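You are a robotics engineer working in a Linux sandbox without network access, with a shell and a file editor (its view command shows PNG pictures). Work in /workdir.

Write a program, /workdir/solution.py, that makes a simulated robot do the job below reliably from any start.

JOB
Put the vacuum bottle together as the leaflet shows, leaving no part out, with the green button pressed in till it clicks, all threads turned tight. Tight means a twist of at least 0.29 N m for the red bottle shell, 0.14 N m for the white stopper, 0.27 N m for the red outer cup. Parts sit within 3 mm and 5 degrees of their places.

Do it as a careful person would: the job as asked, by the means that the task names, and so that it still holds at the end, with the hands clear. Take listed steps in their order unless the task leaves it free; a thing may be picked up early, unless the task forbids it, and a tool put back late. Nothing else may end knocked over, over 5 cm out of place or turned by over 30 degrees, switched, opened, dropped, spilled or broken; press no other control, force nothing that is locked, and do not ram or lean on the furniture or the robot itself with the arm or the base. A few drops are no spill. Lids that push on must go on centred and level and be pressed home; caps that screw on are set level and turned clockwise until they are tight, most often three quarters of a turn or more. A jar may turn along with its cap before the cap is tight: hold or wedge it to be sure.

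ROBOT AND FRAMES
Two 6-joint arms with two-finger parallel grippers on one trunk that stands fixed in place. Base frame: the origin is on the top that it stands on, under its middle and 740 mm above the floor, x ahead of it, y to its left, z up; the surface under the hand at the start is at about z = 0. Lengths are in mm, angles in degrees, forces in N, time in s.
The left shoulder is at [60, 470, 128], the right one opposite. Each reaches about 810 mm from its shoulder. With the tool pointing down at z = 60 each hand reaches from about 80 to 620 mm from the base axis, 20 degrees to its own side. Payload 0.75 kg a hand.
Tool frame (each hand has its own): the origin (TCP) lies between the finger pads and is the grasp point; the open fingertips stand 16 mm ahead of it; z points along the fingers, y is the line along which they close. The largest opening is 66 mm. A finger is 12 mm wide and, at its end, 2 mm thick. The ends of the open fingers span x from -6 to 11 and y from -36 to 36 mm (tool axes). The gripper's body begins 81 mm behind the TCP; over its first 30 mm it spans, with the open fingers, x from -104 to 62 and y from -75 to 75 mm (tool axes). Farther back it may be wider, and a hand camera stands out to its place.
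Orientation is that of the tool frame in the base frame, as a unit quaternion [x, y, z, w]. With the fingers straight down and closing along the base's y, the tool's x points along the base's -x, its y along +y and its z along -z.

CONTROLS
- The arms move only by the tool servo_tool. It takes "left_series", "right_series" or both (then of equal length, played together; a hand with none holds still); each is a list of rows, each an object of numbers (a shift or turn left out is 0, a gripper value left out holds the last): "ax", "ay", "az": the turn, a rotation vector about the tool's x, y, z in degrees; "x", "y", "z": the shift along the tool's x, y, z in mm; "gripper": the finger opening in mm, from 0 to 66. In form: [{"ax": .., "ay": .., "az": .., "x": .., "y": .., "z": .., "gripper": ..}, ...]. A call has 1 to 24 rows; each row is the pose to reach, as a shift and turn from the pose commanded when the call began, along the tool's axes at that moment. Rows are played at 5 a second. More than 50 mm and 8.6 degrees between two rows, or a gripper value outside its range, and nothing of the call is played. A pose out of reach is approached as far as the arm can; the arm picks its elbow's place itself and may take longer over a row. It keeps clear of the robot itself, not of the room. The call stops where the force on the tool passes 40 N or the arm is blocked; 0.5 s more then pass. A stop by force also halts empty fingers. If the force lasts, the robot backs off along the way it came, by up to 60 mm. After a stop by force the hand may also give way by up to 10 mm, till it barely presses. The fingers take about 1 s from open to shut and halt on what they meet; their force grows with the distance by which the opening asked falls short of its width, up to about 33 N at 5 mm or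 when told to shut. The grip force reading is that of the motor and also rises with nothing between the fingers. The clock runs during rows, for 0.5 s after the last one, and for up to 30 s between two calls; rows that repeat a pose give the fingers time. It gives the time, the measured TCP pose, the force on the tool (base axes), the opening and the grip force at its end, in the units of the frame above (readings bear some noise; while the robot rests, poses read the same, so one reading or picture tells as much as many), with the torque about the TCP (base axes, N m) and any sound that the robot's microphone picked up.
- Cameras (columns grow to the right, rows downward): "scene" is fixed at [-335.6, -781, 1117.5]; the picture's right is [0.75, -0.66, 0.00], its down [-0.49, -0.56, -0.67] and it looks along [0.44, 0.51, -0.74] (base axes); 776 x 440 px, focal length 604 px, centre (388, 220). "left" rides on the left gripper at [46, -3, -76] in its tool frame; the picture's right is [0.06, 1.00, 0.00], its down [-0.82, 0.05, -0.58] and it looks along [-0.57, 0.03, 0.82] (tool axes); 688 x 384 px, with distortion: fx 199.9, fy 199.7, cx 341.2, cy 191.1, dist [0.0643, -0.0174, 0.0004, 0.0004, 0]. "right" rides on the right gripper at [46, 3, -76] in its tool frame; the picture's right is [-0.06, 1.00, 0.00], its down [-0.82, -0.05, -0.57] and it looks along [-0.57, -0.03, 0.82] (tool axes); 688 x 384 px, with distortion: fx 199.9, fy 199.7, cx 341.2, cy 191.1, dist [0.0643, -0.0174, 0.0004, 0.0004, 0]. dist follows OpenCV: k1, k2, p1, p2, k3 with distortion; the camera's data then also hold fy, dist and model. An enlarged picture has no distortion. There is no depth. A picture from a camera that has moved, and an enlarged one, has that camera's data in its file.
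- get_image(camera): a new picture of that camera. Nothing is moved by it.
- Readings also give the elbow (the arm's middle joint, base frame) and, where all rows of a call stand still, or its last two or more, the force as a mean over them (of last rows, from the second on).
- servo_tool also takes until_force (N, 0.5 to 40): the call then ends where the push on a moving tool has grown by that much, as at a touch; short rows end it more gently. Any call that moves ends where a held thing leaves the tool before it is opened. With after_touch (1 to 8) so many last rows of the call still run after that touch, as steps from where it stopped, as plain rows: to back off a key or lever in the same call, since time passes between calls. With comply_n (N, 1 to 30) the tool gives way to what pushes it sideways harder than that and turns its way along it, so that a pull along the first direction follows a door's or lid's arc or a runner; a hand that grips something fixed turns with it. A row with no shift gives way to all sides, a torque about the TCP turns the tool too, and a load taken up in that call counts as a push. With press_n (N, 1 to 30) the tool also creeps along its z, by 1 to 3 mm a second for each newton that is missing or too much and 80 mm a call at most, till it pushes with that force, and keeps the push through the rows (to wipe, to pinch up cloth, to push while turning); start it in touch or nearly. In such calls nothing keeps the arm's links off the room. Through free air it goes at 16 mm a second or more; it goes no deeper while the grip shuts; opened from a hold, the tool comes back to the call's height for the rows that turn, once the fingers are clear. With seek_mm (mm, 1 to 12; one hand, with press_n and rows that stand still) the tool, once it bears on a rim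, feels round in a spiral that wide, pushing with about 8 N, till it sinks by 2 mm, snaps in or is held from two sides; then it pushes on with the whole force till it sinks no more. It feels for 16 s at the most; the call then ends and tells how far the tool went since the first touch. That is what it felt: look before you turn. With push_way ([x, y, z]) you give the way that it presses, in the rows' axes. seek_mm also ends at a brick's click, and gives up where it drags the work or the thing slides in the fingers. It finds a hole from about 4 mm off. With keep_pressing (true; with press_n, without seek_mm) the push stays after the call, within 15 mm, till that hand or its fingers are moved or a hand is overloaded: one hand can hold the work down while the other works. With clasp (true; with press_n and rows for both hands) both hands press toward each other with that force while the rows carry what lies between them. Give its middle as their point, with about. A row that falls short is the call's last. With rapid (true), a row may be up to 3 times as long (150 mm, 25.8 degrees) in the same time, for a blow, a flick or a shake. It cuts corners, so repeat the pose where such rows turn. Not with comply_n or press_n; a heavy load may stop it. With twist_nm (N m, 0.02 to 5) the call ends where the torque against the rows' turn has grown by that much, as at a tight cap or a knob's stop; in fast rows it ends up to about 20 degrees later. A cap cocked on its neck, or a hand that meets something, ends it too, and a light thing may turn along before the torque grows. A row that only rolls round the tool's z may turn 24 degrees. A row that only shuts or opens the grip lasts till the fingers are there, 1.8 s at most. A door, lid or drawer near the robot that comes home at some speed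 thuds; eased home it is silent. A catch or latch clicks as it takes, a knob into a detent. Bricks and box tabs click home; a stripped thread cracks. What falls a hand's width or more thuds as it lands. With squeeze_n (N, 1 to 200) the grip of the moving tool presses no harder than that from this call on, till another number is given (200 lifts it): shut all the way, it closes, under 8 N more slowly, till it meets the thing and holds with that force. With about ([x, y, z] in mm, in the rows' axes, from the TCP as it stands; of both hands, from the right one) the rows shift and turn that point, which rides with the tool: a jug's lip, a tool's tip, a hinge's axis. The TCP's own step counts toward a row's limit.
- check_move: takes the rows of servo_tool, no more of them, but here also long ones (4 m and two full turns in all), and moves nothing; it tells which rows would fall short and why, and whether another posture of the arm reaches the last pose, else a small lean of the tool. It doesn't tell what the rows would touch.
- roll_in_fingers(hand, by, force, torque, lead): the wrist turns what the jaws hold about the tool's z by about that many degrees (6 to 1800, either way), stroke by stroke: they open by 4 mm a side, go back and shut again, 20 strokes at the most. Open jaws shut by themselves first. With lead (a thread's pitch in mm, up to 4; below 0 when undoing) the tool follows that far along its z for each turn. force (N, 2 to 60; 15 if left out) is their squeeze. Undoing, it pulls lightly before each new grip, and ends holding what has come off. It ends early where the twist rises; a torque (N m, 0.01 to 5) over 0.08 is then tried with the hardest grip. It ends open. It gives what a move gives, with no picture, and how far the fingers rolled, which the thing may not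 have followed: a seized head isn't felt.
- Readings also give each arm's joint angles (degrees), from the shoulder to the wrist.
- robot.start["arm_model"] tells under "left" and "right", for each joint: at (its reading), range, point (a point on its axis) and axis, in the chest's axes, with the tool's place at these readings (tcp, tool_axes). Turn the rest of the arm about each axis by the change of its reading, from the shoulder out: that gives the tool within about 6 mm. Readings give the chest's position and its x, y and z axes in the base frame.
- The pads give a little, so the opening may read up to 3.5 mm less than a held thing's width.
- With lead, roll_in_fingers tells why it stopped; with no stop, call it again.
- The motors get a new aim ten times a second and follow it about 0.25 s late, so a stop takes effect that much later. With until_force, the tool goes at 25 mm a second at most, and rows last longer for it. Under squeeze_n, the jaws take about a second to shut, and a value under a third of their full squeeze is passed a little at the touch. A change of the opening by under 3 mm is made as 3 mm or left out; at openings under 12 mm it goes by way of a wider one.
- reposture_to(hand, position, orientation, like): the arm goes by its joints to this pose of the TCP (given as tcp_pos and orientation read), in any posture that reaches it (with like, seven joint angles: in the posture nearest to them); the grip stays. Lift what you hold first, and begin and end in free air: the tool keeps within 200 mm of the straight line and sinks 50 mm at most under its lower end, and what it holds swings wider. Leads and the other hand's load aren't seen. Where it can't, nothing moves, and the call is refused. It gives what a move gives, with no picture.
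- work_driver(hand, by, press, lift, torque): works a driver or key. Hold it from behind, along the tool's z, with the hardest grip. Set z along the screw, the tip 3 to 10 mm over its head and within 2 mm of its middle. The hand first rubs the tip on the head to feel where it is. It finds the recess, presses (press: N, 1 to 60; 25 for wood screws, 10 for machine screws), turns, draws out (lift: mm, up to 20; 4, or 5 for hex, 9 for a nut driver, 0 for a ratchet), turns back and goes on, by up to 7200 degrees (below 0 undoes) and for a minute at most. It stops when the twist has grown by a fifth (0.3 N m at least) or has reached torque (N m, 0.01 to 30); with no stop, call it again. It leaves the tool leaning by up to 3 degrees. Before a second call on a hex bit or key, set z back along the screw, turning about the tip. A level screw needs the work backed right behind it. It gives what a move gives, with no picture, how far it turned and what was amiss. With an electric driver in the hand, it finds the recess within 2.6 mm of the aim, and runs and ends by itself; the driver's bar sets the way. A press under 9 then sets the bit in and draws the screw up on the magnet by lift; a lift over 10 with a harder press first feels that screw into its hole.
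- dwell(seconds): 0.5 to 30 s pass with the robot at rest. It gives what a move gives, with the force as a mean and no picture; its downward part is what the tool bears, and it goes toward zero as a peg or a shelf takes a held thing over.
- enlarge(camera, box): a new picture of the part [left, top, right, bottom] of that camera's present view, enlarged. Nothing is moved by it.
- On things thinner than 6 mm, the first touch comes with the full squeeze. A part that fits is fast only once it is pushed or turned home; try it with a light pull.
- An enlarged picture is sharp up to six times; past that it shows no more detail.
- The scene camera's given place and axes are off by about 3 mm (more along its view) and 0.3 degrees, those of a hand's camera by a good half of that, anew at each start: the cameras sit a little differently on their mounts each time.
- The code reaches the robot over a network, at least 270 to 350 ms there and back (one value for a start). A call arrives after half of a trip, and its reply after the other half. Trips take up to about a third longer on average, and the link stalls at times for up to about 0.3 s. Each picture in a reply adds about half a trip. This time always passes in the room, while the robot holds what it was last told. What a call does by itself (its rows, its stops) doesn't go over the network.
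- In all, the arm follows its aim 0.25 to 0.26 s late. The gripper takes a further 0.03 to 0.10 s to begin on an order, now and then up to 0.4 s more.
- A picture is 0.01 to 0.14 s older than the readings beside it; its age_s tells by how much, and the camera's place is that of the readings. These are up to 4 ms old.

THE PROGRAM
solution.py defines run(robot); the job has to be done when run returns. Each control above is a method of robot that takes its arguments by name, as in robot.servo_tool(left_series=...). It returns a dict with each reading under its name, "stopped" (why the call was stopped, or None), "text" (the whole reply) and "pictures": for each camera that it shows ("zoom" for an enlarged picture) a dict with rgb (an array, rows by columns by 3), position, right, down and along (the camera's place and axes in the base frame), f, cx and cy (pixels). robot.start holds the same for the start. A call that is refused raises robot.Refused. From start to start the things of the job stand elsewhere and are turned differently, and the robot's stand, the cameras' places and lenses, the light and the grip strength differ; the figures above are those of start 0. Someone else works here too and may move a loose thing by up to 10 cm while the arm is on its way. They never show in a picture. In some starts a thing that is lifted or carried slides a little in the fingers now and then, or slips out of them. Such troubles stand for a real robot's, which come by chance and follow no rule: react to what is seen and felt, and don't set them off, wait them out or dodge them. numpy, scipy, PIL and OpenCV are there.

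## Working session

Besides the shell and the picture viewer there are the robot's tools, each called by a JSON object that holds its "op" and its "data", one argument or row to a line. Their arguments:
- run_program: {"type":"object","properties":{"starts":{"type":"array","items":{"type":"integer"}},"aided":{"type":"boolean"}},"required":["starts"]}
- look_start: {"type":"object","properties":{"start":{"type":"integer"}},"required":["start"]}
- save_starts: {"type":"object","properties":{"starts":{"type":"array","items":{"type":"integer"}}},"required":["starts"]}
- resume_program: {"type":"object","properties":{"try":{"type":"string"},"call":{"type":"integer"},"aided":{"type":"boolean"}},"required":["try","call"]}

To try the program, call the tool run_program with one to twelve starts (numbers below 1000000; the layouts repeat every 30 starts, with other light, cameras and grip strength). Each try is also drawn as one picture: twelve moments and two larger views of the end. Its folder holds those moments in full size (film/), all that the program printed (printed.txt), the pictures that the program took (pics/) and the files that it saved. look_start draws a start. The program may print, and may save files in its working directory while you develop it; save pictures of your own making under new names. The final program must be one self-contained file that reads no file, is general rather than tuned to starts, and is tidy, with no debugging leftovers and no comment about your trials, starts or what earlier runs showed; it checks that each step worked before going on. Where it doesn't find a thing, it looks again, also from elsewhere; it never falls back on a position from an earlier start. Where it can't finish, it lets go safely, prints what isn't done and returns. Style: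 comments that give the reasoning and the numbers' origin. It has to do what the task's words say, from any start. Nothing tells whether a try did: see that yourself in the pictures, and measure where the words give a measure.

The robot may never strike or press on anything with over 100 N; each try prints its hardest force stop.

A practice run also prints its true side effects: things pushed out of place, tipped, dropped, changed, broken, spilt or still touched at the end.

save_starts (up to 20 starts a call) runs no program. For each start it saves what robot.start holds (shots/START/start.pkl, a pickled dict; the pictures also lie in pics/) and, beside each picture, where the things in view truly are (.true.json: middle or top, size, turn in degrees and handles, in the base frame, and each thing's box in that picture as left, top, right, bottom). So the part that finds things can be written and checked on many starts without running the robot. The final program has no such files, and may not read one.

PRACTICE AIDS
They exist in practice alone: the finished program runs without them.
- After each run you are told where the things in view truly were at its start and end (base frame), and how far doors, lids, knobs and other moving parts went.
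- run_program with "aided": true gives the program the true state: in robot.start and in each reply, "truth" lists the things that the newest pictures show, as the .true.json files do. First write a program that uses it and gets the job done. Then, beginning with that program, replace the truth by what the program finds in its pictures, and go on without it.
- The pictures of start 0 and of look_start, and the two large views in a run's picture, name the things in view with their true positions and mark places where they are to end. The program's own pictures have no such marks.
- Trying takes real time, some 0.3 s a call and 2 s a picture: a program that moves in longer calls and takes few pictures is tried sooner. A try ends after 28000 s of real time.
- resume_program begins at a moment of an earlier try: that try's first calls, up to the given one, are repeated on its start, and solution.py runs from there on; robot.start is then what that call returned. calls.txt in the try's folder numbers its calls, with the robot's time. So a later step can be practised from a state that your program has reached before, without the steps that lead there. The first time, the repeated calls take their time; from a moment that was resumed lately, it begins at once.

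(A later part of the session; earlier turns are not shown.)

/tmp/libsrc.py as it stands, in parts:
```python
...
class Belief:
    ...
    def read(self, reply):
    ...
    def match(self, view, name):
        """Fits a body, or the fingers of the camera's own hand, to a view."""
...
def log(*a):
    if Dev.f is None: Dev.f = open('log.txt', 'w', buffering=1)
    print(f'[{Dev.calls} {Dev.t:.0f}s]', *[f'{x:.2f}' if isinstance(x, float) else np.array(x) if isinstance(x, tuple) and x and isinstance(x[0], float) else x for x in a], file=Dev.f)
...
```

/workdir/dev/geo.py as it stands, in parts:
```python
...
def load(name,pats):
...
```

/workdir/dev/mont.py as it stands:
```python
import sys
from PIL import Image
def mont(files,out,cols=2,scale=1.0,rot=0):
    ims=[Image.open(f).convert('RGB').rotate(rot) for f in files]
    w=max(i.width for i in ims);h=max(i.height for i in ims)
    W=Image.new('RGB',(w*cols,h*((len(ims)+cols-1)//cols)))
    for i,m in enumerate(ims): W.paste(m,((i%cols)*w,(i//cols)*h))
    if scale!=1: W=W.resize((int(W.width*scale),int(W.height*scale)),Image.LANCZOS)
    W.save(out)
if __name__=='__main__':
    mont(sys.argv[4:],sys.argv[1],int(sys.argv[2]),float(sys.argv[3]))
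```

```bash
cd /workdir && dev/S 45_2013 | grep "strainer" | grep -v LOOKOUT | head -30; V=2 dev/L 45_2013 22 30 | grep -i "strainer\|LOOK" | cut -c1-170 | head -40; echo; V=2 dev/L 45_2016 561 570 | grep  "+ button\|SLID\|HOLD" | cut -c1-170; ls runs/045_start2013/pics | head -40 | tr '\n' ' '; python3 - <<'EOF'
import pickle
D=pickle.load(open('/workdir/runs/045_start2013/data.pkl','rb'))
for t in D[0]['r']['truth']: print(t['name'],t.get('centre'),t.get('box'))
EOF
```

```text
[24 13s] FOUND strainer scene camera 0.72 8.02
[27 13s] GONE after close-up strainer 0.25
[553 936s] FOUND strainer scene camera 0.74 38.83
[651 1106s] STEP strainer 1 
[654 1106s] PLAN strainer 0.82 left
[663 1123s] GRIP strainer 30.80 31.00
[665 1126s] HOVER strainer 0.15 0.00
[667 1131s] PECK strainer 34 [0. 0. 0.]
[680 1153s] DOWN? strainer [ 0.7 -0.08 0.13]
[686 1164s] ON SEAT? strainer 0.77 0.11 0.23
[686 1164s] SEATED? strainer [0.77 0.11 0.23]
[22 13s] LOOK scene camera f3594
[23 13s] LOOK scene camera f3594
[24 13s] LOOK scene camera f1325
[24 13s] FOUND strainer scene camera 0.72 8.02
[25 13s] LOOK scene camera f3594
[26 13s] LOOK scene camera f3594
[27 13s] LOOK scene camera f3636
[27 13s]       - strainer   q0.28 vis1.00 n170 sur1.0 jump [-0.1  0.4  0.2] [ 0.5 -0.7 -0.2] err[ -28.4 -220.5   -7.4] tilt 86.3/0
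[27 13s]       - strainer   q0.24 vis1.00 n167 sur0.6 jump [1.8 0.9 0.8] [-0.5  4.6  2. ] err[ -28.4 -220.5   -7.4] tilt 86.3/0
[27 13s] GONE after close-up strainer 0.25
[28 13s] LOOK scene camera f2162
[29 13s] LOOK scene camera f1962
[30 13s] LOOK scene camera f3636

[563 1000s]       + button     q0.86 vis0.79 n107 sur0.3 jump [-0.   0.   0.7] [-0.2 -0.3 -0.3] err[-2.1 -2.2  0. ] tilt 0.9/0
[563 1000s] HOLD button True 16.20 [0.98 0.54]
[565 1007s]       + button     q0.78 vis0.79 n56 sur0.2 jump [ 0.1 -0.   0.3] [-0.5 -0.1 -0.1] err[-2.6 -1.3 -0.6] tilt 0.8/1
[565 1007s] HOLD button True 16.20 [0.99 0.29]
[566 1007s] SLID button [0.71 0.63 0.71 0.74 0.74 0.61 0.67 0.72 0.66 0.66 0.64 0.51]
[566 1007s]       + button     q0.78 vis0.57 n43 sur0.9 jump [0.6 0.7 0.3] [ 7.1 -3.9 -0.5] err[-1.1 -0.2 -0.4] tilt 46.6/1
[567 1007s]       + button     q0.62 vis0.94 n50 sur1.2 jump [ 1.1  0.6 -4.1] [-3.9  0.9 -1.3] err[-3.4 -1.9  2.3] tilt 48.4/1
[567 1007s] HOLD button True 16.20 [1.  0.3]
[570 1017s]       + button     q0.71 vis0.95 n62 sur0.3 jump [-0.3 -0.2 -0.2] [ 0.7 -0.7  0.4] err[-0.6 -3.   1.6] tilt 0.4/48
[570 1017s] HOLD button True 16.20 [1.  0.8]
000_left.json 000_left.png 000_right.json 000_right.png 000_scene.json 000_scene.png 001_zoom.json 001_zoom.png 009_zoom.json 009_zoom.png 010_zoom.json 010_zoom.png 012_zoom.json 012_zoom.png 013_zoom.json 013_zoom.png 014_zoom.json 014_zoom.png 015_zoom.json 015_zoom.png 017_zoom.json 017_zoom.png 018_zoom.json 018_zoom.png 019_zoom.json 019_zoom.png 020_zoom.json 020_zoom.png 022_zoom.json 022_zoom.png 023_zoom.json 023_zoom.png 024_zoom.json 024_zoom.png 025_zoom.json 025_zoom.png 027_zoom.json 027_zoom.png 028_zoom.json 028_zoom.png orange cushion [208.0, 172.0, 20.0] None
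bottle liner [435.0, -149.0, 81.0] None
white gasket [206.0, -398.0, 14.0] None
grey bumper ring [394.0, -334.0, 23.0] None
yellow carrying ring [416.0, 383.0, 12.0] None
tea strainer [505.0, 209.0, 30.0] None
cream inner cup [485.0, -12.0, 30.0] None
red bottle shell [401.0, 176.0, 51.0] None
white stopper [159.0, 286.0, 18.0] None
green pouring button [296.0, -299.0, 15.0] None
red outer cup [540.0, -394.0, 41.0] None
bottle foot [308.0, 10.0, 18.0] None
bottle work board [363.0, 10.0, 10.0] None
leaflet [662.0, 49.0, 133.0] None
```

```bash
cd /workdir && cat src/68_search.py src/70_eyes.py
```

```text
# ---------------------------------------------------------------------------------------------
# Finding things whose place is unknown: colour proposes, and a fit of the edges decides.

TABLE_LOW, TABLE_HIGH = np.array([-400, -660]), np.array([330, 590])  # in the board's frame
CROWN = Shape(rod(32, 90, (0, 0, 145)))  # in the foot's frame


def floor_grid(low, high, step):
    xs, ys = (np.arange(a, b, step) for a, b in zip(low, high))
    return np.stack(np.meshgrid(xs, ys, [0.], indexing='ij'), -1)[:, :, 0]


def white_balance(belief, view):
    """The gain that makes the commonest colour in front of the robot, which is the board's, look like WOOD."""
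    points = carry(inverse(belief.locate(view.camera)), floor_grid((190, -420), (530, 480), 12).reshape(-1, 3))
    points = points[view.contains(view.project(points)) & unhidden(points, belief.screens(view.camera))]
    if len(points) < 50:
        return np.ones(3)
    colours = np.exp(view.log[view.cells(view.project(points))]) - 19.5
    alike = unit(colours) @ unit(colours).T > np.cos(3.5 * DEG)
    return WOOD / np.median(colours[alike[alike.sum(1).argmax()]], 0)


def board_place(view, pose):
    """Where a rectangle of the board's size covers the most wood and the least table."""
    grid = floor_grid((0, -800), (750, 900), 5) + EZ * BOARD_TOP
    cover = cv2.blur(view.evidence('wood', view.project(carry(inverse(pose), grid))),
                     (2 * BOARD_HALF[::-1] // 5).tolist(), borderType=cv2.BORDER_CONSTANT)
    return grid[np.unravel_index(cover.argmax(), cover.shape)] * [1, 1, 0]


def at_rest(name, tilt, heading=0):
    """A part's pose on the level z = 0, tilted toward a heading, with its centre over the origin."""
    part = PARTS[name]
    pose = turn(EZ * heading) @ turn(EY * tilt) @ shift(-part.centre)
    return shift(-EZ * carry(pose, part.skin)[:, 2].min()) @ pose


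def rests(name):
    """The ways in which a part can lie still, in groups of equal height."""
    if name == 'ring':
        return [[at_rest(name, 0, heading) for heading in ALL_ROUND]]
    # The strainer lies on its flange and its lower end; the button may also lean on its stem and its rim.
    lying = {'foot': (), 'strainer': (83,), 'button': (42, 90)}.get(name, (90,))
    groups = [[at_rest(name, 0)]] + [[at_rest(name, tilt * DEG, heading) for heading in ALL_ROUND] for tilt in lying]
    if name not in ('foot', *TALL, *REVERSIBLE):  # the tall ones do not stay on their necks
        groups.append([at_rest(name, np.pi)])
    return groups


class Sighting:
    """A part fitted to a view, from a guess of how it rests."""

    def __init__(self, search, name, guess, doubt):
        view, part = search.view, search.parts[name]
        self.name, self.part, self.guess, self.doubt = name, part, guess, doubt
        rotation = np.kron(np.eye(2), search.into[:3, :3])
        self.match = match = Match(view, lambda pose: [(part, pose)], part.centre, search.into @ guess,
                                   rotation @ doubt @ rotation.T, search.screens)
        self.likely, self.merit = False, -np.inf
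        if match.quality < 0.4 or match.share < 0.6:
            return
        self.pose = inverse(search.into) @ match.pose
        self.points = silhouette(view, part, match.pose)[0]
        pixels = view.project(self.points)
        self.tint = search.evidence(name, pixels).sum() / (len(pixels) + 3)
        # A fit to a piece of something larger has more of the same colour all round it.
        self.halo = view.evidence(part.colour, match.edges.surround(4)).clip(0).mean() * (part.colour != 'mirror')
        self.score = match.quality + 0.4 * self.tint - 0.5 * self.halo
        self.likely = self.tint > 0.1 and self.score > 0.7
        # The light comes from above, so the faces that look up are the bright ones: that tells the
        # closed end of a cup from the open one.
        upward = part.normals(carry(inverse(match.pose), self.points)) @ self.pose[2, :3]
        moments = np.cov(upward, view.log[view.cells(pixels)].mean(1))
        self.shading = moments[0, 1] / np.sqrt((moments[0, 0] + 0.02) * (moments[1, 1] + 0.003))
        standing = guess[2, 2] > 0.7  # as things mostly do; another way of resting has to fit better
        self.merit = match.merit + 4 * np.sqrt(len(match.edges)) * (0.3 * self.shading + 0.15 * standing)

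    def clashes(self, rival):
        """Whether two sightings claim the same room or the same pixels."""
        shared = 1 - unhidden(3 * self.points, [(rival.part, rival.match.pose)]).mean()
        return shared > 0.4 or clearance(carry(self.pose, self.part.skin), [(rival.part, rival.pose)]) < -4


def without_clashes(sightings):
    kept = []
    for sighting in sightings:
        if not any(sighting.clashes(k) or k.clashes(sighting) for k in kept):
            kept.append(sighting)
    return kept


class Search:
    """Looks for parts in one view, among the pixels that nothing known accounts for."""

    def __init__(self, belief, view, without=()):
        self.view, self.board = view, belief.locate('board')
        self.parts = {**PARTS, 'foot': assembly(belief.stack())}
        self.into = inverse(belief.locate(view.camera))
        self.screens = belief.screens(view.camera, without)
        pixels = np.mgrid[2:view.size[1]:4, 2:view.size[0]:4][::-1]
        rays = view.rays(pixels.reshape(2, -1).T)
        board = self.into @ self.board
        points = rays * (board[:3, 3] @ board[:3, 2] / np.minimum(rays @ board[:3, 2], -1e-3))[:, None]
        spots = carry(inverse(board), points)[:, :2]
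        known = [piece for piece in self.screens if piece[0] is not NESTS] + [(LEAFLET, board)]
        if len(belief.stack()) > 2 and belief.knows('foot'):  # what shows on the bottle's top is not on the table
            known.append((CROWN, self.into @ belief.locate('foot')))
        fresh = ((spots > TABLE_LOW) & (spots < TABLE_HIGH)).all(1) & unhidden(points, known)
        # The cloth is white with yellow stripes, so only the pale parts are not looked for there.
        self.fresh = [cv2.erode(np.uint8(mask).reshape(pixels.shape[1:]), np.ones((3, 3)))
                      for mask in (fresh & unhidden(points, [(CLOTH, board)]), fresh)]

    def evidence(self, name, pixels):
        colour = self.parts[name].colour
        fresh = self.fresh[colour in ('red', 'orange', 'green', 'dark')]
        cells = tuple(np.minimum(cells // 4, size - 1) for cells, size in zip(self.view.cells(pixels), fresh.shape))
        evidence = self.view.evidence(colour, pixels)
        return np.where(fresh[cells], evidence, np.minimum(evidence, 0))

    def patches(self, name, height, least=0.08):
        """The middles of the best patches of a part's colour, taken to lie at some height."""
        part = self.parts[name]
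        grid = carry(self.board, floor_grid(TABLE_LOW, TABLE_HIGH, 4)) + EZ * height
        size = int(part.radius / 2) | 1
        cover = cv2.blur(self.evidence(name, self.view.project(carry(self.into, grid))).clip(0), (size, size))
        cover = cv2.blur(cover, (size // 2 | 1,) * 2)
        for _ in range(4):
            best = np.unravel_index(cover.argmax(), cover.shape)
            if cover[best] < least:
                return
            yield grid[best]
            cover[length(grid - grid[best]) < 1.2 * part.reach + 10] = 0

    def slide(self, name, pose):
        """Slides a pose over the table to where it covers the most of its colour: (cover, share, pose)."""
        part = self.parts[name]
        points, area = silhouette(self.view, part, self.into @ pose)
        offset, cover = np.zeros(3), 0
        for step in (part.reach / 5, part.reach / 18):
            offsets = offset + floor_grid((-4, -4), (5, 5), 1).reshape(-1, 3) * step
            covers = self.evidence(name, self.view.project(points + (offsets @ self.into[:3, :3].T)[:, None])).sum(1)
            offset, cover = offsets[covers.argmax()], covers.max()
        return cover * area, cover / (len(points) + 1), shift(offset) @ pose

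    def bedded(self, name, pose):
        """Sets a pose down along the line of sight, and tells how far from level it may rest."""
        part = self.parts[name]
        low = carry(inverse(self.board) @ pose, part.skin)
        low = low[low[:, 2] < low[:, 2].min() + 9] * [1, 1, 0] + EZ * (BOARD_TOP + 2)
        inside = (BOARD_HALF - abs(low[:, :2])).min(1)
        uneven = inside.min() < 3 and inside.max() > -10 or NESTS.distance(low).min() < 3
        sight = carry(pose, part.middle) - inverse(self.into)[:3, 3]
        drop = BOARD_TOP if inside.max() < 0 else 2 * (inside.min() < 0)
        tilt = 0.4 if abs(pose[2, 2]) > 0.9 and (not uneven or name == 'liner') else 12 if uneven else 4
        play = 3 + part.reach / 10
        return (shift(sight * drop / abs(sight[2])) @ pose,
                spread((play, play, 3.5 if tilt > 4 else tilt / 4 + 0.4), (tilt, tilt, 10)))

    def on_table(self, name):
        """The likely sightings of a loose part, one for each patch of its colour."""
        found = []
        for group in rests(name):
            for spot in self.patches(name, BOARD_TOP + carry(group[0], self.parts[name].middle)[2]):
                tries = [self.slide(name, shift((*spot[:2], BOARD_TOP)) @ pose) for pose in group]
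                for _, share, pose in sorted(tries, key=lambda t: -t[0])[:3]:
                    if share > 0.1:
                        found.append(Sighting(self, name, *self.bedded(name, pose)))
        return without_clashes(sorted((s for s in found if s.likely), key=lambda s: -s.merit))

    def best(self, names):
        """Sightings that agree with each other, the surest and largest first."""
        found = [sighting for name in names for sighting in self.on_table(name)]
        return without_clashes(sorted(found, key=lambda s: -s.score * s.part.reach ** 0.2))
# ---------------------------------------------------------------------------------------------
# Looking.

class Eyes:
    NUDGED = spread((8, 8, 1), (2, 2, 12))
    SLID = spread(4, (5, 7, 5))  # about the finger pads

    def __init__(self, arms, belief):
        self.arms, self.belief = arms, belief
        self.lenses = {camera: View(camera + ' camera', picture)
                       for camera, picture in arms.robot.start['pictures'].items()}
        self.leads = {}  # by how much each part's way of resting has beaten another
        for lens in self.lenses.values():
            lens.gain = white_balance(belief, lens)

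    def picture(self, camera, points=None, magnify=6):
        """A picture without distortion that frames some points of the room, or the whole view."""
        lens = self.lenses[camera]
        middle, half = lens.size / 2, lens.size / 2
        if points is not None:
            pixels = np.clip(self.pixels(camera, points), 0, lens.size)
            half = half * np.clip(((np.ptp(pixels, axis=0) * 1.1 + 14) / lens.size).max(), 1 / magnify, 1)
            middle = np.clip((pixels.min(0) + pixels.max(0)) / 2, half, lens.size - half)
        frame = np.round(np.r_[middle - half, middle + half]).astype(int).tolist()
        picture = self.arms.call('enlarge', camera=camera, box=frame)['pictures']['zoom']
        if camera in SIDES:
            self.belief.read_camera(camera, picture)
        return View(lens.camera, picture, lens.gain)

    def pixels(self, camera, points):
        lens = self.lenses[camera]
        return lens.project(carry(inverse(self.belief.locate(lens.camera)), points))

    def close_up(self, camera, spot, reach):
        return self.picture(camera, spot + reach * np.r_[np.eye(3), -np.eye(3)])

    def skin(self, *names):
        return skin_of([(PARTS[name], self.belief.locate(name)) for name in names])

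    def missing(self):
        return [name for name in PARTS if not self.belief.bodies[name].known]

    def lost_over_stack(self):
        """The missing parts that were last seen over the bottle: they may have landed on it, and hide its top."""
        foot = self.belief.centre('foot')[:2]
        return [name for name in self.missing() if length(self.belief.centre(name)[:2] - foot) < 70]

    def find_board(self):
        """The board is the landmark by which all cameras are set right."""
        belief, view = self.belief, self.picture('scene')
        belief.put('board', shift(board_place(view, belief.locate(view.camera))), spread((8, 8, 0.3), (0.05, 0.05, 1)))
        if not self.fit(view, 'board'):
            belief.forget('board')
        return belief.knows('board')

    @staticmethod
    def good(name, match, strictness):
        """The liner's and the shell's edges show less well than the others'."""
        return (match.quality > (0.42 if name in TALL else 0.5) + 0.1 * strictness
                and match.share > 0.12 + 0.2 * strictness and match.surprise < 6)

    def fit(self, view, name, strictness=0):
        """Takes in the fit of a body if it is good."""
        match = self.belief.match(view, name)
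        if good := self.good(name, match, strictness):
            self.belief.accept(view, name, match)
        return good

    def refit(self, view, name, mover):
        """Tries a fit again on the chance that the mover was nudged."""
        belief, before = self.belief, self.belief.covariance.copy()
        belief.loosen(mover, self.NUDGED)
        if self.fit(view, name, 1):
            return True
        belief.covariance = before
        return False

    def fit_held(self, view, name):
        """A part that slides in the fingers mostly swings about their closing line. That is tried
        where it fits poorly, and believed if it fits clearly better. The cushion, squeezed oval, only seems to."""
        belief, body = self.belief, self.belief.bodies[name]
        pose, before, match = body.pose, belief.covariance, belief.match(view, name)
        quality = match.quality * (match.surprise < 6)
        options = [(quality + 0.17, pose, before)]
        for angle in range(-60, 61, 10) if quality < 0.6 and match.share > 0.3 and name != 'cushion' else ():
            body.pose, belief.covariance = turn(EY * angle * DEG, PAD) @ pose, before.copy()
            lever = transfer(np.eye(3), carry(body.pose, body.pivot) - PAD)
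            belief.loosen(name, lever @ self.SLID @ lever.T)
            match = belief.match(view, name)
            if self.good(name, match, 0.5):
                options.append((match.quality - abs(angle) / 1000, body.pose, belief.covariance))
        _, body.pose, belief.covariance = max(options, key=lambda option: option[0])
        log('SLID', name, np.array([o[0] for o in options])) if body.pose is not pose else 0
        return self.fit(view, name)

    def orient(self, view, side, margin):
        """Sets a hand's camera right by the whole scene at once, since single edges are easily mistaken while
        its aim is in doubt. A fit has to be better by a margin than what is believed. Returns whether one was."""
        belief, before, options = self.belief, self.belief.covariance, []
        for share in (0, 0.3, 0.5, 0.75, 1):
            belief.covariance = before.copy()
            belief.distrust(side, share)
            options.append((belief.match_scene(view), belief.covariance))
        match, covariance = max(options, key=lambda option: option[0].quality)
        better = match.quality >= max(0.5, options[0][0].quality + margin)
        log('ORIENT', side, better, np.array([option[0].quality for option in options]))
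        belief.covariance = covariance if better else before
        if better:  # it counts for little, as the things in it are fitted one by one afterward
            belief.fuse('board', view.camera, match.pose, match.information / 10, match.gradient / 10)
        return better

    def update(self, view, again=False):
        """Fits all that should show in a view, and forgets what is gone. Returns the names of what was seen."""
        belief, hands = self.belief, [side for side in SIDES if view.camera == side + ' camera']
        if hands and not self.steady(view):
            again = self.orient(view, hands[0], 0)
        sizes = {}  # in pixels
        for name in filter(belief.knows, PARTS):
            centre = carry(inverse(belief.locate(view.camera)), belief.centre(name))
            size = view.focal * PARTS[name].reach / length(centre)
            if view.contains(view.project(centre), -size):
                sizes[name] = size
        # What stands still sets the camera right, before what is held is fitted.
        names = sorted((name for name in sizes if not belief.holder(name)), key=sizes.get, reverse=True)
        seen = [name for name in hands + ['board'] + names if self.fit(view, name)]
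        for name in names:
            if name in seen or not belief.knows(name):
                continue
            share, tint = belief.tint(view, name)
            stack = belief.stack()
            mover = 'foot' if name in stack and not set(stack) & set(seen) else name
            if share > 0.3 and belief.bodies[mover].parent != 'foot' and self.refit(view, name, mover):
                seen.append(name)
            elif share > 0.5 and sizes[name] > 6 and not (name in stack and self.lost_over_stack()):
                if hands and not again and sizes[name] > 20:  # the camera's own aim may be what is wrong
                    again = True
                    if self.orient(view, hands[0], 0.07):
                        return self.update(view, again)
                if tint < -0.3 and self.steady(view):
                    log('GONE', name, mover, share, tint)
                    belief.forget(mover)
        return seen + [name for name in sizes if belief.holder(name) and self.fit_held(view, name)]

    def look(self, camera, points=None, magnify=6):
        self.view = self.picture(camera, points, magnify)
        return self.update(self.view)

    def steady(self, view):
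        """Whether the camera's own aim is known well enough to tell where things are."""
        return np.trace(self.belief.doubt(view.camera, 'board')[3:, 3:]) < (1.2 * DEG) ** 2

    def adopt(self, view, sighting, lead=0):
        log('FOUND', sighting.name, view.camera, sighting.score, sighting.merit)
        self.belief.put(sighting.name, sighting.guess, sighting.doubt)
        self.belief.accept(view, sighting.name, sighting.match)
        self.leads[sighting.name] = lead

    def search(self, view, names):
        """Looks for some of the missing parts; each find masks its pixels for the next round."""
        found = []
        while self.steady(view) and set(names) & set(self.missing()):
            sightings = Search(self.belief, view).best([name for name in self.missing() if name in names])
            for sighting in sightings:
                if sighting.name not in found:
                    self.adopt(view, sighting)
                    found.append(sighting.name)
            if not sightings:
                break
        return found

    def examine(self, camera, name):
        """Tries all the ways in which a loose part may rest against a close-up. Returns whether it was seen."""
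        belief, centre = self.belief, self.belief.centre(name)
        if not self.lenses[camera].contains(self.pixels(camera, centre)):
            return False
        view = self.close_up(camera, centre, PARTS[name].reach + 12)
        seen = name in self.update(view)
        if not belief.knows(name):
            return bool(self.search(view, [name]))
        if belief.bodies[name].parent is None and name != 'foot' and self.steady(view):
            search = Search(belief, view, [name])
            present = Sighting(search, name, belief.locate(name), spread(2, 3))
            for rival in search.on_table(name)[:1]:
                change = twist_between(belief.locate(name), rival.pose, PARTS[name].centre)
                differs = length(change[:3]) > 8 or angle_between(rival.pose[:3, 2], belief.locate(name)[:3, 2]) > 20 * DEG
                lead = rival.merit - max(present.merit, 0)  # where two views disagree, the clearer one holds
                if not seen or differs and lead > self.leads.get(name, 0):
                    self.adopt(view, rival, lead * seen)
                    return True
            if not seen and present.match.share > 0.8 and present.match.quality < 0.45:
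                log('GONE after close-up', name, present.match.quality)
                belief.forget(name)
        return seen

    def scan(self, camera, points=None):
        """Brings the belief up to date in a view, and closes in on each patch that might be a missing part."""
        view = self.picture(camera, points)
        self.update(view)
        for name in self.search(view, PARTS):
            if self.belief.knows(name):
                self.examine(camera, name)
        for name in self.missing() if self.steady(view) else ():
            for spot in itertools.islice(Search(self.belief, view).patches(name, PARTS[name].height / 2, 0.15), 2):
                if name in self.missing():
                    close = self.close_up(camera, spot, 1.3 * PARTS[name].reach + 25)
                    self.update(close)
                    self.search(close, [name])

    def survey(self):
        """Scans the table with the scene camera, in three overlapping tiles."""
        for middle in (0, -300, 300):
            corners = np.array(list(itertools.product((-260, 220), (middle - 190, middle + 190), [30])))
            self.scan('scene', carry(self.belief.locate('board'), corners))

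    def seek_on_stack(self, camera, name, highest):
        """Looks whether a part that left the fingers came to rest on the stack, up to some height over its seat."""
        belief, part = self.belief, PARTS[name]
        middle = carry(belief.locate('foot'), EZ * (part.seat + (highest + part.height) / 2))
        view = self.close_up(camera, middle, part.reach + highest / 2 + 15)
        self.update(view)
        if not belief.knows('foot'):
            return
        # Guided by the stack it sits true; askew, or cocked on the top, it has to fit clearly better to be believed.
        tight, loose = spread((0.7, 0.7, 5), (1.5, 1.5, 10)), spread((4, 4, 5), (9, 9, 10))
        guesses = [(shift(EZ * height), doubt, bonus) for height in np.arange(0, highest + 5, 10)
                   for doubt, bonus in ((tight, 0.08), (loose, 0))]
        guesses += [(shift(EZ * (highest - 3)) @ turn(axis * 28 * DEG, part.centre), loose, -0.03)
                    for axis in round_about(6)]
        bare = Edges(view, [(PARTS[n], belief.relative(n, view.camera)) for n in belief.stack()], []).pixels
        best = (0,)
        for (pose, doubt, bonus), heading in itertools.product(guesses, ALL_ROUND[::2] if name == 'ring' else [0]):
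            pose = shift(EZ * part.seat) @ pose @ turn(EZ * heading)
            belief.put(name, pose, doubt, 'foot')
            match = belief.match(view, name)
            if match.quality > 0.5 and match.share > 0.25 and match.surprise < 6:
                tint = belief.tint(view, name, match.pose)[1]
                height = (belief.relative(view.camera, 'foot') @ match.pose)[2, 3] - part.seat
                score = match.quality + 0.4 * tint + bonus
                # The shell's neck is much like the strainer: only edges that the bare stack lacks speak for a part.
                own = match.weights * (length(match.edges.pixels[:, None] - bare) > 3.5).all(1)
                if tint > 0.25 and height > -4 and match.support @ own > 0.5 * own.sum() and score > best[0]:
                    best = (score, pose, doubt)
        log('ON STACK?', name, best[0])
        if best[0]:
            belief.put(name, *best[1:], 'foot')
        if not (best[0] and self.fit(view, name)):
            belief.forget(name)
```

```bash
cd /workdir && python3 dev/mont.py /tmp/m.png 2 0.9 runs/045_start2013/pics/000_scene.png runs/045_start2013/v024.jpg runs/045_start2013/v070.jpg runs/045_start2013/v072.jpg runs/045_start2013/v074.jpg runs/045_start2013/v077.jpg; ls runs/045_start2013/v0[67]*.jpg | tr '\n' ' '
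```

```text
runs/045_start2013/v060.jpg runs/045_start2013/v061.jpg runs/045_start2013/v063.jpg runs/045_start2013/v064.jpg runs/045_start2013/v065.jpg runs/045_start2013/v067.jpg runs/045_start2013/v070.jpg runs/045_start2013/v072.jpg runs/045_start2013/v074.jpg runs/045_start2013/v075.jpg runs/045_start2013/v077.jpg runs/045_start2013/v078.jpg 
```

View /tmp/m.png

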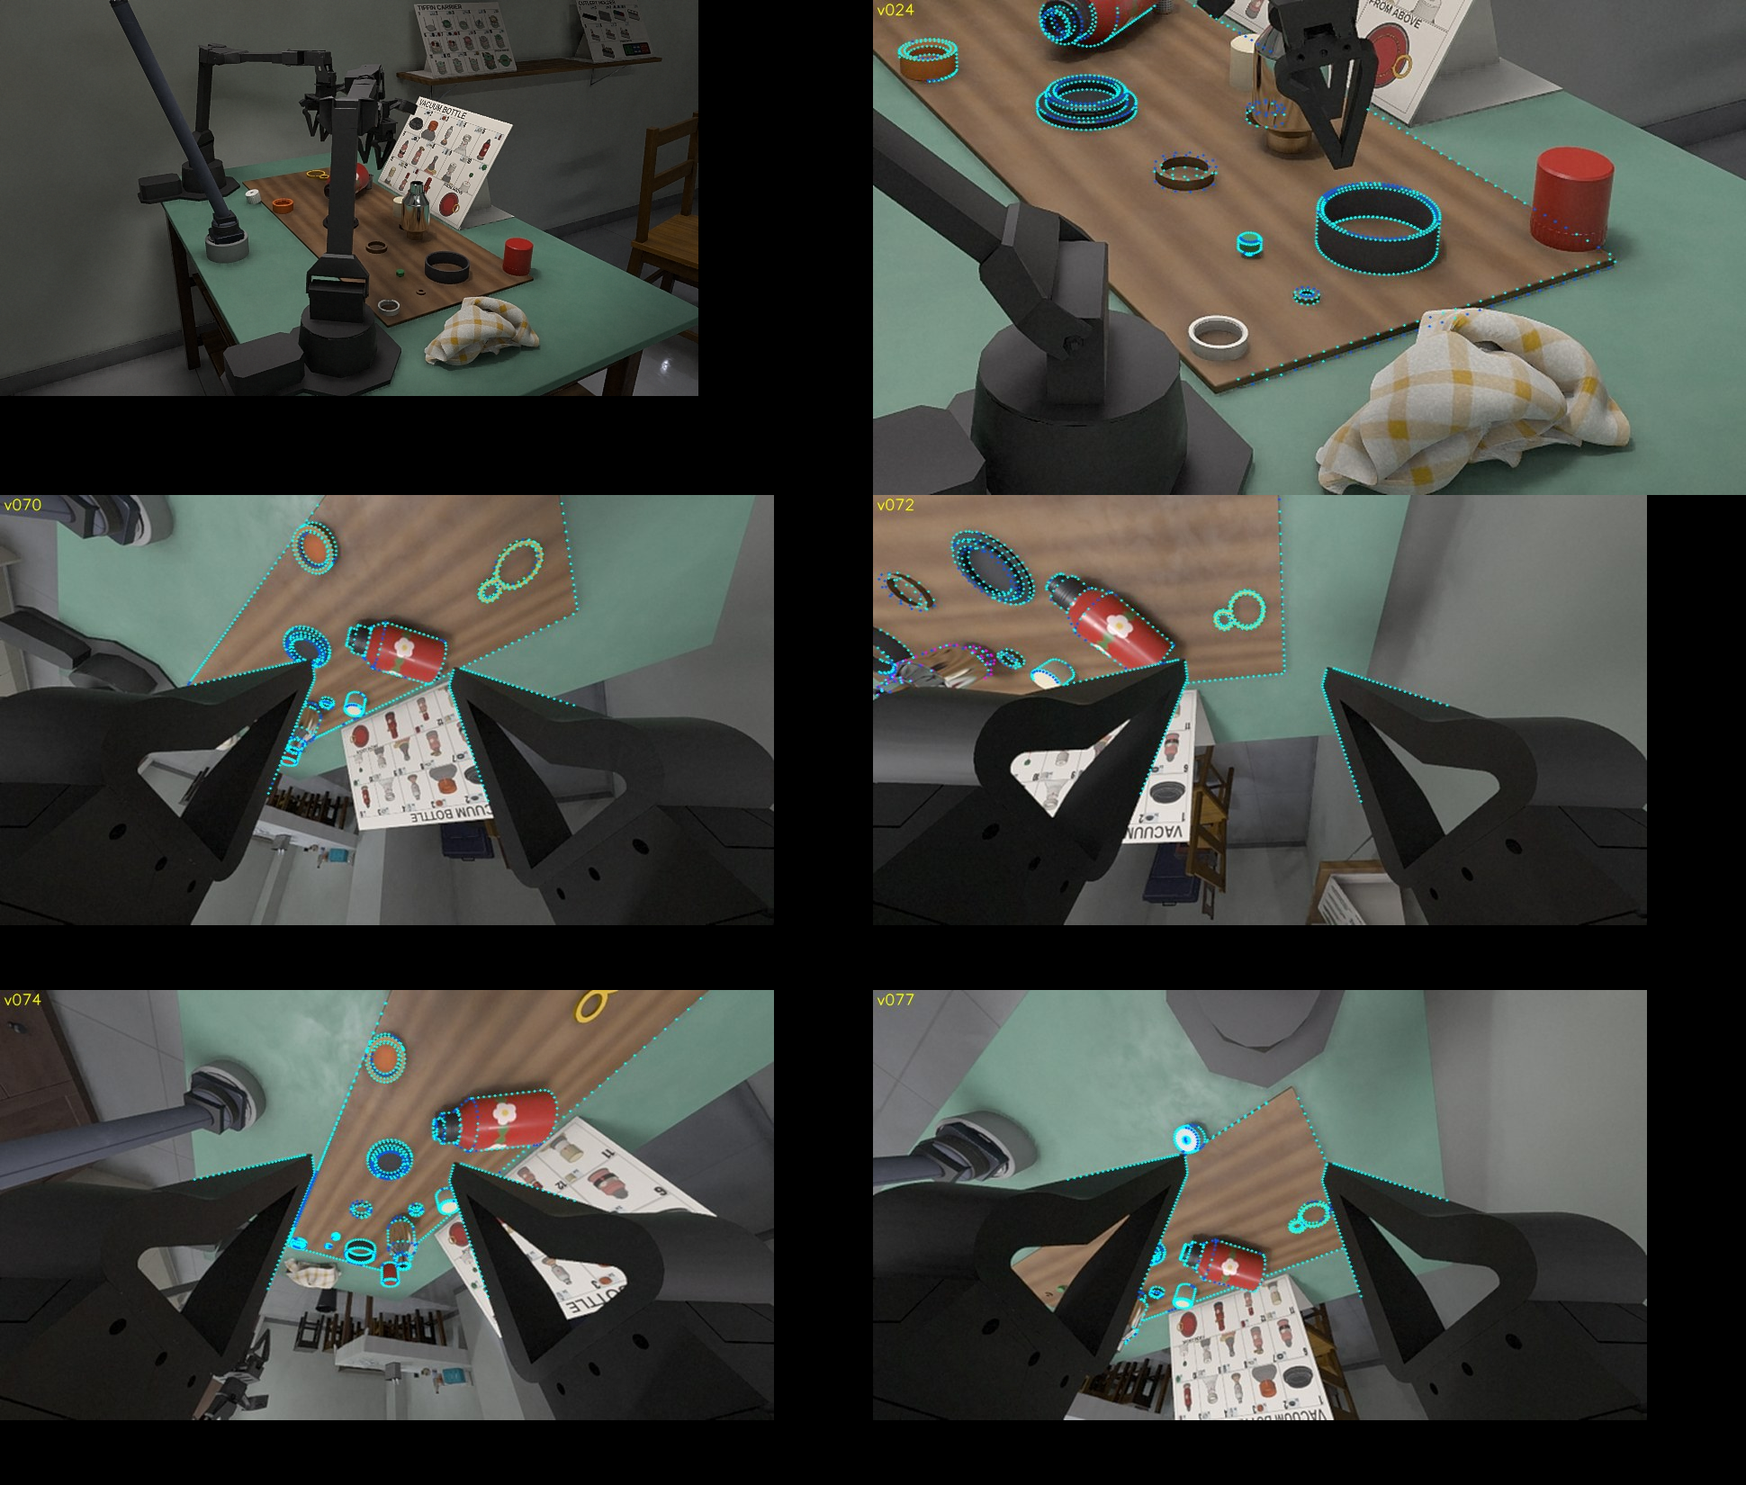

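```bash
cd /workdir && for d in runs/04[45]_*; do awk -v d=${d:5} '/LOOK/{cam=$4" "$6} /SLID/{s=$0; getline; print d, cam, substr(s,1,60), "|", $0}' $d/log.txt; done | sed 's/jump.*err/err/; s/  */ /g' | cut -c1-210
```

```text
044_start1002 left f405 [36 64s] SLID cushion [0.4 0.67 0.7 0.7 ] | [36 64s] LOOK left camera f405
044_start1002 left f434 [51 89s] SLID cushion [0.54 0.8 0.82] | [51 89s] LOOK left camera f530
044_start1002 left f293 [249 429s] SLID shell [0.33 0.69 0.72 0.59] | [249 429s] LOOK left camera f295
044_start1002 left f293 [251 433s] SLID shell [0.29 0.5 0.82 0.59] | [251 433s] LOOK left camera f364
044_start1002 left f293 [253 437s] SLID shell [0.36 0.54 0.53] | [253 437s] LOOK left camera f403
044_start1003 left f310 [200 356s] SLID shell [0.32 0.51 0.5 ] | [200 356s] LOOK left camera f310
044_start1003 left f310 [202 360s] SLID shell [0.32 0.53 0.54 0.55] | [202 360s] LOOK left camera f307
044_start1003 left f190 [208 378s] SLID shell [0.51 0.56 0.69 0.68 0.67] | [208 378s] LOOK left camera f190
044_start1004 left f359 [449 818s] SLID ring [0.65 0.64 0.66 0.65] | [449 818s] LOOK left camera f359
044_start1004 left f190 [453 829s] SLID ring [0.56 0.54 0.67 0.67 0.68 0.67] | [453 829s] LOOK left camera f190
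044_start1004 scene f2665 [502 908s] SLID ring [0.47 0.57 0.62 0.63] | [502 908s] LOOK right camera f328
044_start1005 right f190 [41 77s] SLID cushion [0.5 0.61 0.63 0.63] | [41 77s] LOOK scene camera f2578
044_start1005 left f248 [243 442s] SLID shell [0.34 0.48 0.45 0.56 0.55 0.54 0.44 0. | [243 442s] LOOK left camera f245
044_start1005 left f248 [245 446s] SLID shell [0.25 0.63 0.57 0.43] | [245 446s] LOOK left camera f308
044_start1009 scene f3636 [199 335s] SLID liner [0.63 0.53 0.66 0.61] | [199 335s] LOOK right camera f450
044_start1009 left f240 [324 533s] SLID shell [0.32 0.55 0.63 0.5 0.48] | [324 533s] LOOK left camera f245
044_start1009 left f240 [326 537s] SLID shell [0.28 0.63 0.6 0.63] | [326 537s] LOOK left camera f304
044_start1010 left f190 [58 105s] SLID cushion [0.1 0.59 0.6 0.59 0.59] | [58 105s] LOOK scene camera f3349
044_start1010 left f404 [207 349s] SLID shell [0.37 0.53 0.79 0.44] | [207 349s] LOOK left camera f404
044_start1010 left f404 [209 352s] SLID shell [0.33 0.6 0.63 0.53] | [209 352s] LOOK left camera f406
044_start1018 left f374 [193 321s] SLID shell [0.33 0.49 0.66] | [193 321s] LOOK left camera f373
044_start1018 left f374 [195 324s] SLID shell [0.28 0.75 0.6 ] | [195 324s] LOOK left camera f403
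044_start1018 left f374 [197 328s] SLID shell [0.33 0.47 0.79] | [197 328s] LOOK left camera f404
044_start1018 left f363 [382 688s] SLID ring [0.6 0.78 0.79 0.62] | [382 688s] LOOK left camera f190
044_start1076 left f190 [217 358s] SLID shell [0.43 0.55] | [217 358s] LOOK left camera f190
045_start2010 scene f2394 [699 1186s] SLID inner cup [0.51 0.82 0.82 0.83] | [699 1186s] LOOK left camera f361
045_start2011 right f404 [585 1017s] SLID button [0.27 0.53 0.59 0.51] | [585 1017s] LOOK right camera f190
045_start2016 right f190 [566 1007s] SLID button [0.71 0.63 0.71 0.74 0.74 0.61 0.67 | [566 1007s] LOOK scene camera f2557
045_start2019 left f190 [528 906s] SLID ring [0.69 0.67 0.7 0.69] | [528 906s] LOOK left camera f190
```

```bash
cd /workdir && cat > dev/slid.py <<'EOF'
import glob,re,sys
for d in sorted(glob.glob('/workdir/runs/'+sys.argv[1])):
    L=open(d+'/log.txt').read().split('\n')
    for i,l in enumerate(L):
        m=re.match(r'\[(\d+) \d+s\] SLID (.*?) \[(.*)',l)
        if m and m[2]!='cushion':
            cam=next(x for x in L[i:] if 'LOOK' in x).split('LOOK')[1]
            acc=[x for x in L[i:i+80] if x.startswith('['+m[1]+' ') and '+ '+m[2] in x]
            prev=[x for x in L[max(0,i-200):i] if '+ '+m[2] in x]
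            f=lambda x: re.sub(r'jump.*err','err',x.split('+ ')[1])
            print(d[14:],m[1],cam,'plain',round(float(m[3].split()[0])-.17,2),'|',f(acc[-1]) if acc else None,'| before',prev[-1].split('tilt')[-1] if prev else None)
EOF
python3 dev/slid.py '04[45]_*' | sed 's/  */ /g'
```

```text
044_start1002 249 left camera f295 plain 0.16 | shell q0.74 vis0.94 n446 sur0.7 err[ 0.4 2.2 -0.3] tilt 74.2/74 | before 89.9/90
044_start1002 251 left camera f364 plain 0.12 | shell q0.84 vis0.91 n319 sur0.6 err[ 0.6 2.6 -0.8] tilt 54.7/55 | before 74.2/74
044_start1002 253 left camera f403 plain 0.19 | shell q0.57 vis0.90 n317 sur1.1 err[ 1.5 3.3 -0.9] tilt 18.5/18 | before 54.7/55
044_start1003 200 left camera f310 plain 0.15 | shell q0.52 vis0.83 n394 sur0.7 err[7.9 5.1 0.1] tilt 74.4/74 | before 90.0/90
044_start1003 202 left camera f307 plain 0.15 | shell q0.55 vis0.92 n438 sur1.4 err[7.7 5.1 0.1] tilt 64.5/64 | before 74.4/74
044_start1003 208 left camera f190 plain 0.34 | shell q0.69 vis0.94 n322 sur3.8 err[ 5.6 4.7 -0.4] tilt 0.8/1 | before 0.4/0
044_start1004 449 left camera f359 plain 0.48 | ring q0.68 vis0.46 n290 sur0.9 err[-1.9 -2.8 -5.2] tilt 15.8/0 | before 0.9/1
044_start1004 453 left camera f190 plain 0.39 | ring q0.68 vis0.80 n279 sur1.3 err[-1.9 -1.5 1.9] tilt 9.1/11 | before 11.1/0
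044_start1004 502 right camera f328 plain 0.3 | ring q0.64 vis0.71 n379 sur0.5 err[-1.4 -3. 1.4] tilt 14.0/14 | before 0.8/1
044_start1005 243 left camera f245 plain 0.17 | shell q0.57 vis0.89 n418 sur1.0 err[8.5 5.6 0. ] tilt 73.0/73 | before 89.7/90
044_start1005 245 left camera f308 plain 0.08 | shell q0.65 vis0.92 n339 sur1.0 err[ 8.5 5.4 -1. ] tilt 50.1/50 | before 73.0/73
044_start1009 199 right camera f450 plain 0.46 | liner q0.66 vis0.94 n479 sur0.3 err[ 5.3 -1. -0.3] tilt 2.0/2 | before 2.0/3
044_start1009 324 left camera f245 plain 0.15 | shell q0.64 vis0.92 n431 sur0.9 err[ 2.5 0.1 -0.3] tilt 74.5/74 | before 90.0/90
044_start1009 326 left camera f304 plain 0.11 | shell q0.64 vis0.93 n435 sur1.2 err[ 2.8 -0.1 -1.2] tilt 57.1/57 | before 74.5/74
044_start1010 207 left camera f404 plain 0.2 | shell q0.81 vis0.94 n329 sur0.7 err[ 6.8 -2.7 -0.2] tilt 73.3/73 | before 89.7/90
044_start1010 209 left camera f406 plain 0.16 | shell q0.64 vis0.98 n356 sur0.4 err[ 7.3 -3. -0.5] tilt 66.0/66 | before 73.3/73
044_start1018 193 left camera f373 plain 0.16 | shell q0.68 vis0.92 n319 sur0.7 err[ 7.1 -1.9 -0.9] tilt 72.9/73 | before 89.7/90
044_start1018 195 left camera f403 plain 0.11 | shell q0.77 vis0.92 n308 sur0.7 err[ 7.9 -1.7 -0.1] tilt 51.6/51 | before 72.9/73
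044_start1018 197 left camera f404 plain 0.16 | shell q0.80 vis0.94 n324 sur0.6 err[ 7.3 -2.3 0.2] tilt 45.5/45 | before 51.6/51
044_start1018 382 left camera f190 plain 0.43 | ring q0.80 vis0.73 n302 sur0.5 err[ 4.9 -3. 1.5] tilt 7.3/5 | before 1.0/0
044_start1076 217 left camera f190 plain 0.26 | shell q0.57 vis0.62 n185 sur0.8 err[ 2.4 2.1 -1.5] tilt 71.8/72 | before 89.9/90
045_start2010 699 left camera f361 plain 0.34 | inner cup q0.83 vis1.00 n333 sur1.7 err[ 1. -2.7 0.5] tilt 2.2/2 | before 0.7/1
045_start2011 585 right camera f190 plain 0.1 | button q0.60 vis0.34 n25 sur1.4 err[ 51. 118.2 166.5] tilt 8.6/180 | before 0.7/1
045_start2016 566 scene camera f2557 plain 0.54 | button q0.78 vis0.57 n43 sur0.9 err[-1.1 -0.2 -0.4] tilt 46.6/1 | before 0.8/1
045_start2019 528 left camera f190 plain 0.52 | ring q0.70 vis0.76 n350 sur0.9 err[-2. -2.7 1.3] tilt 2.4/4 | before 1.4/6
```

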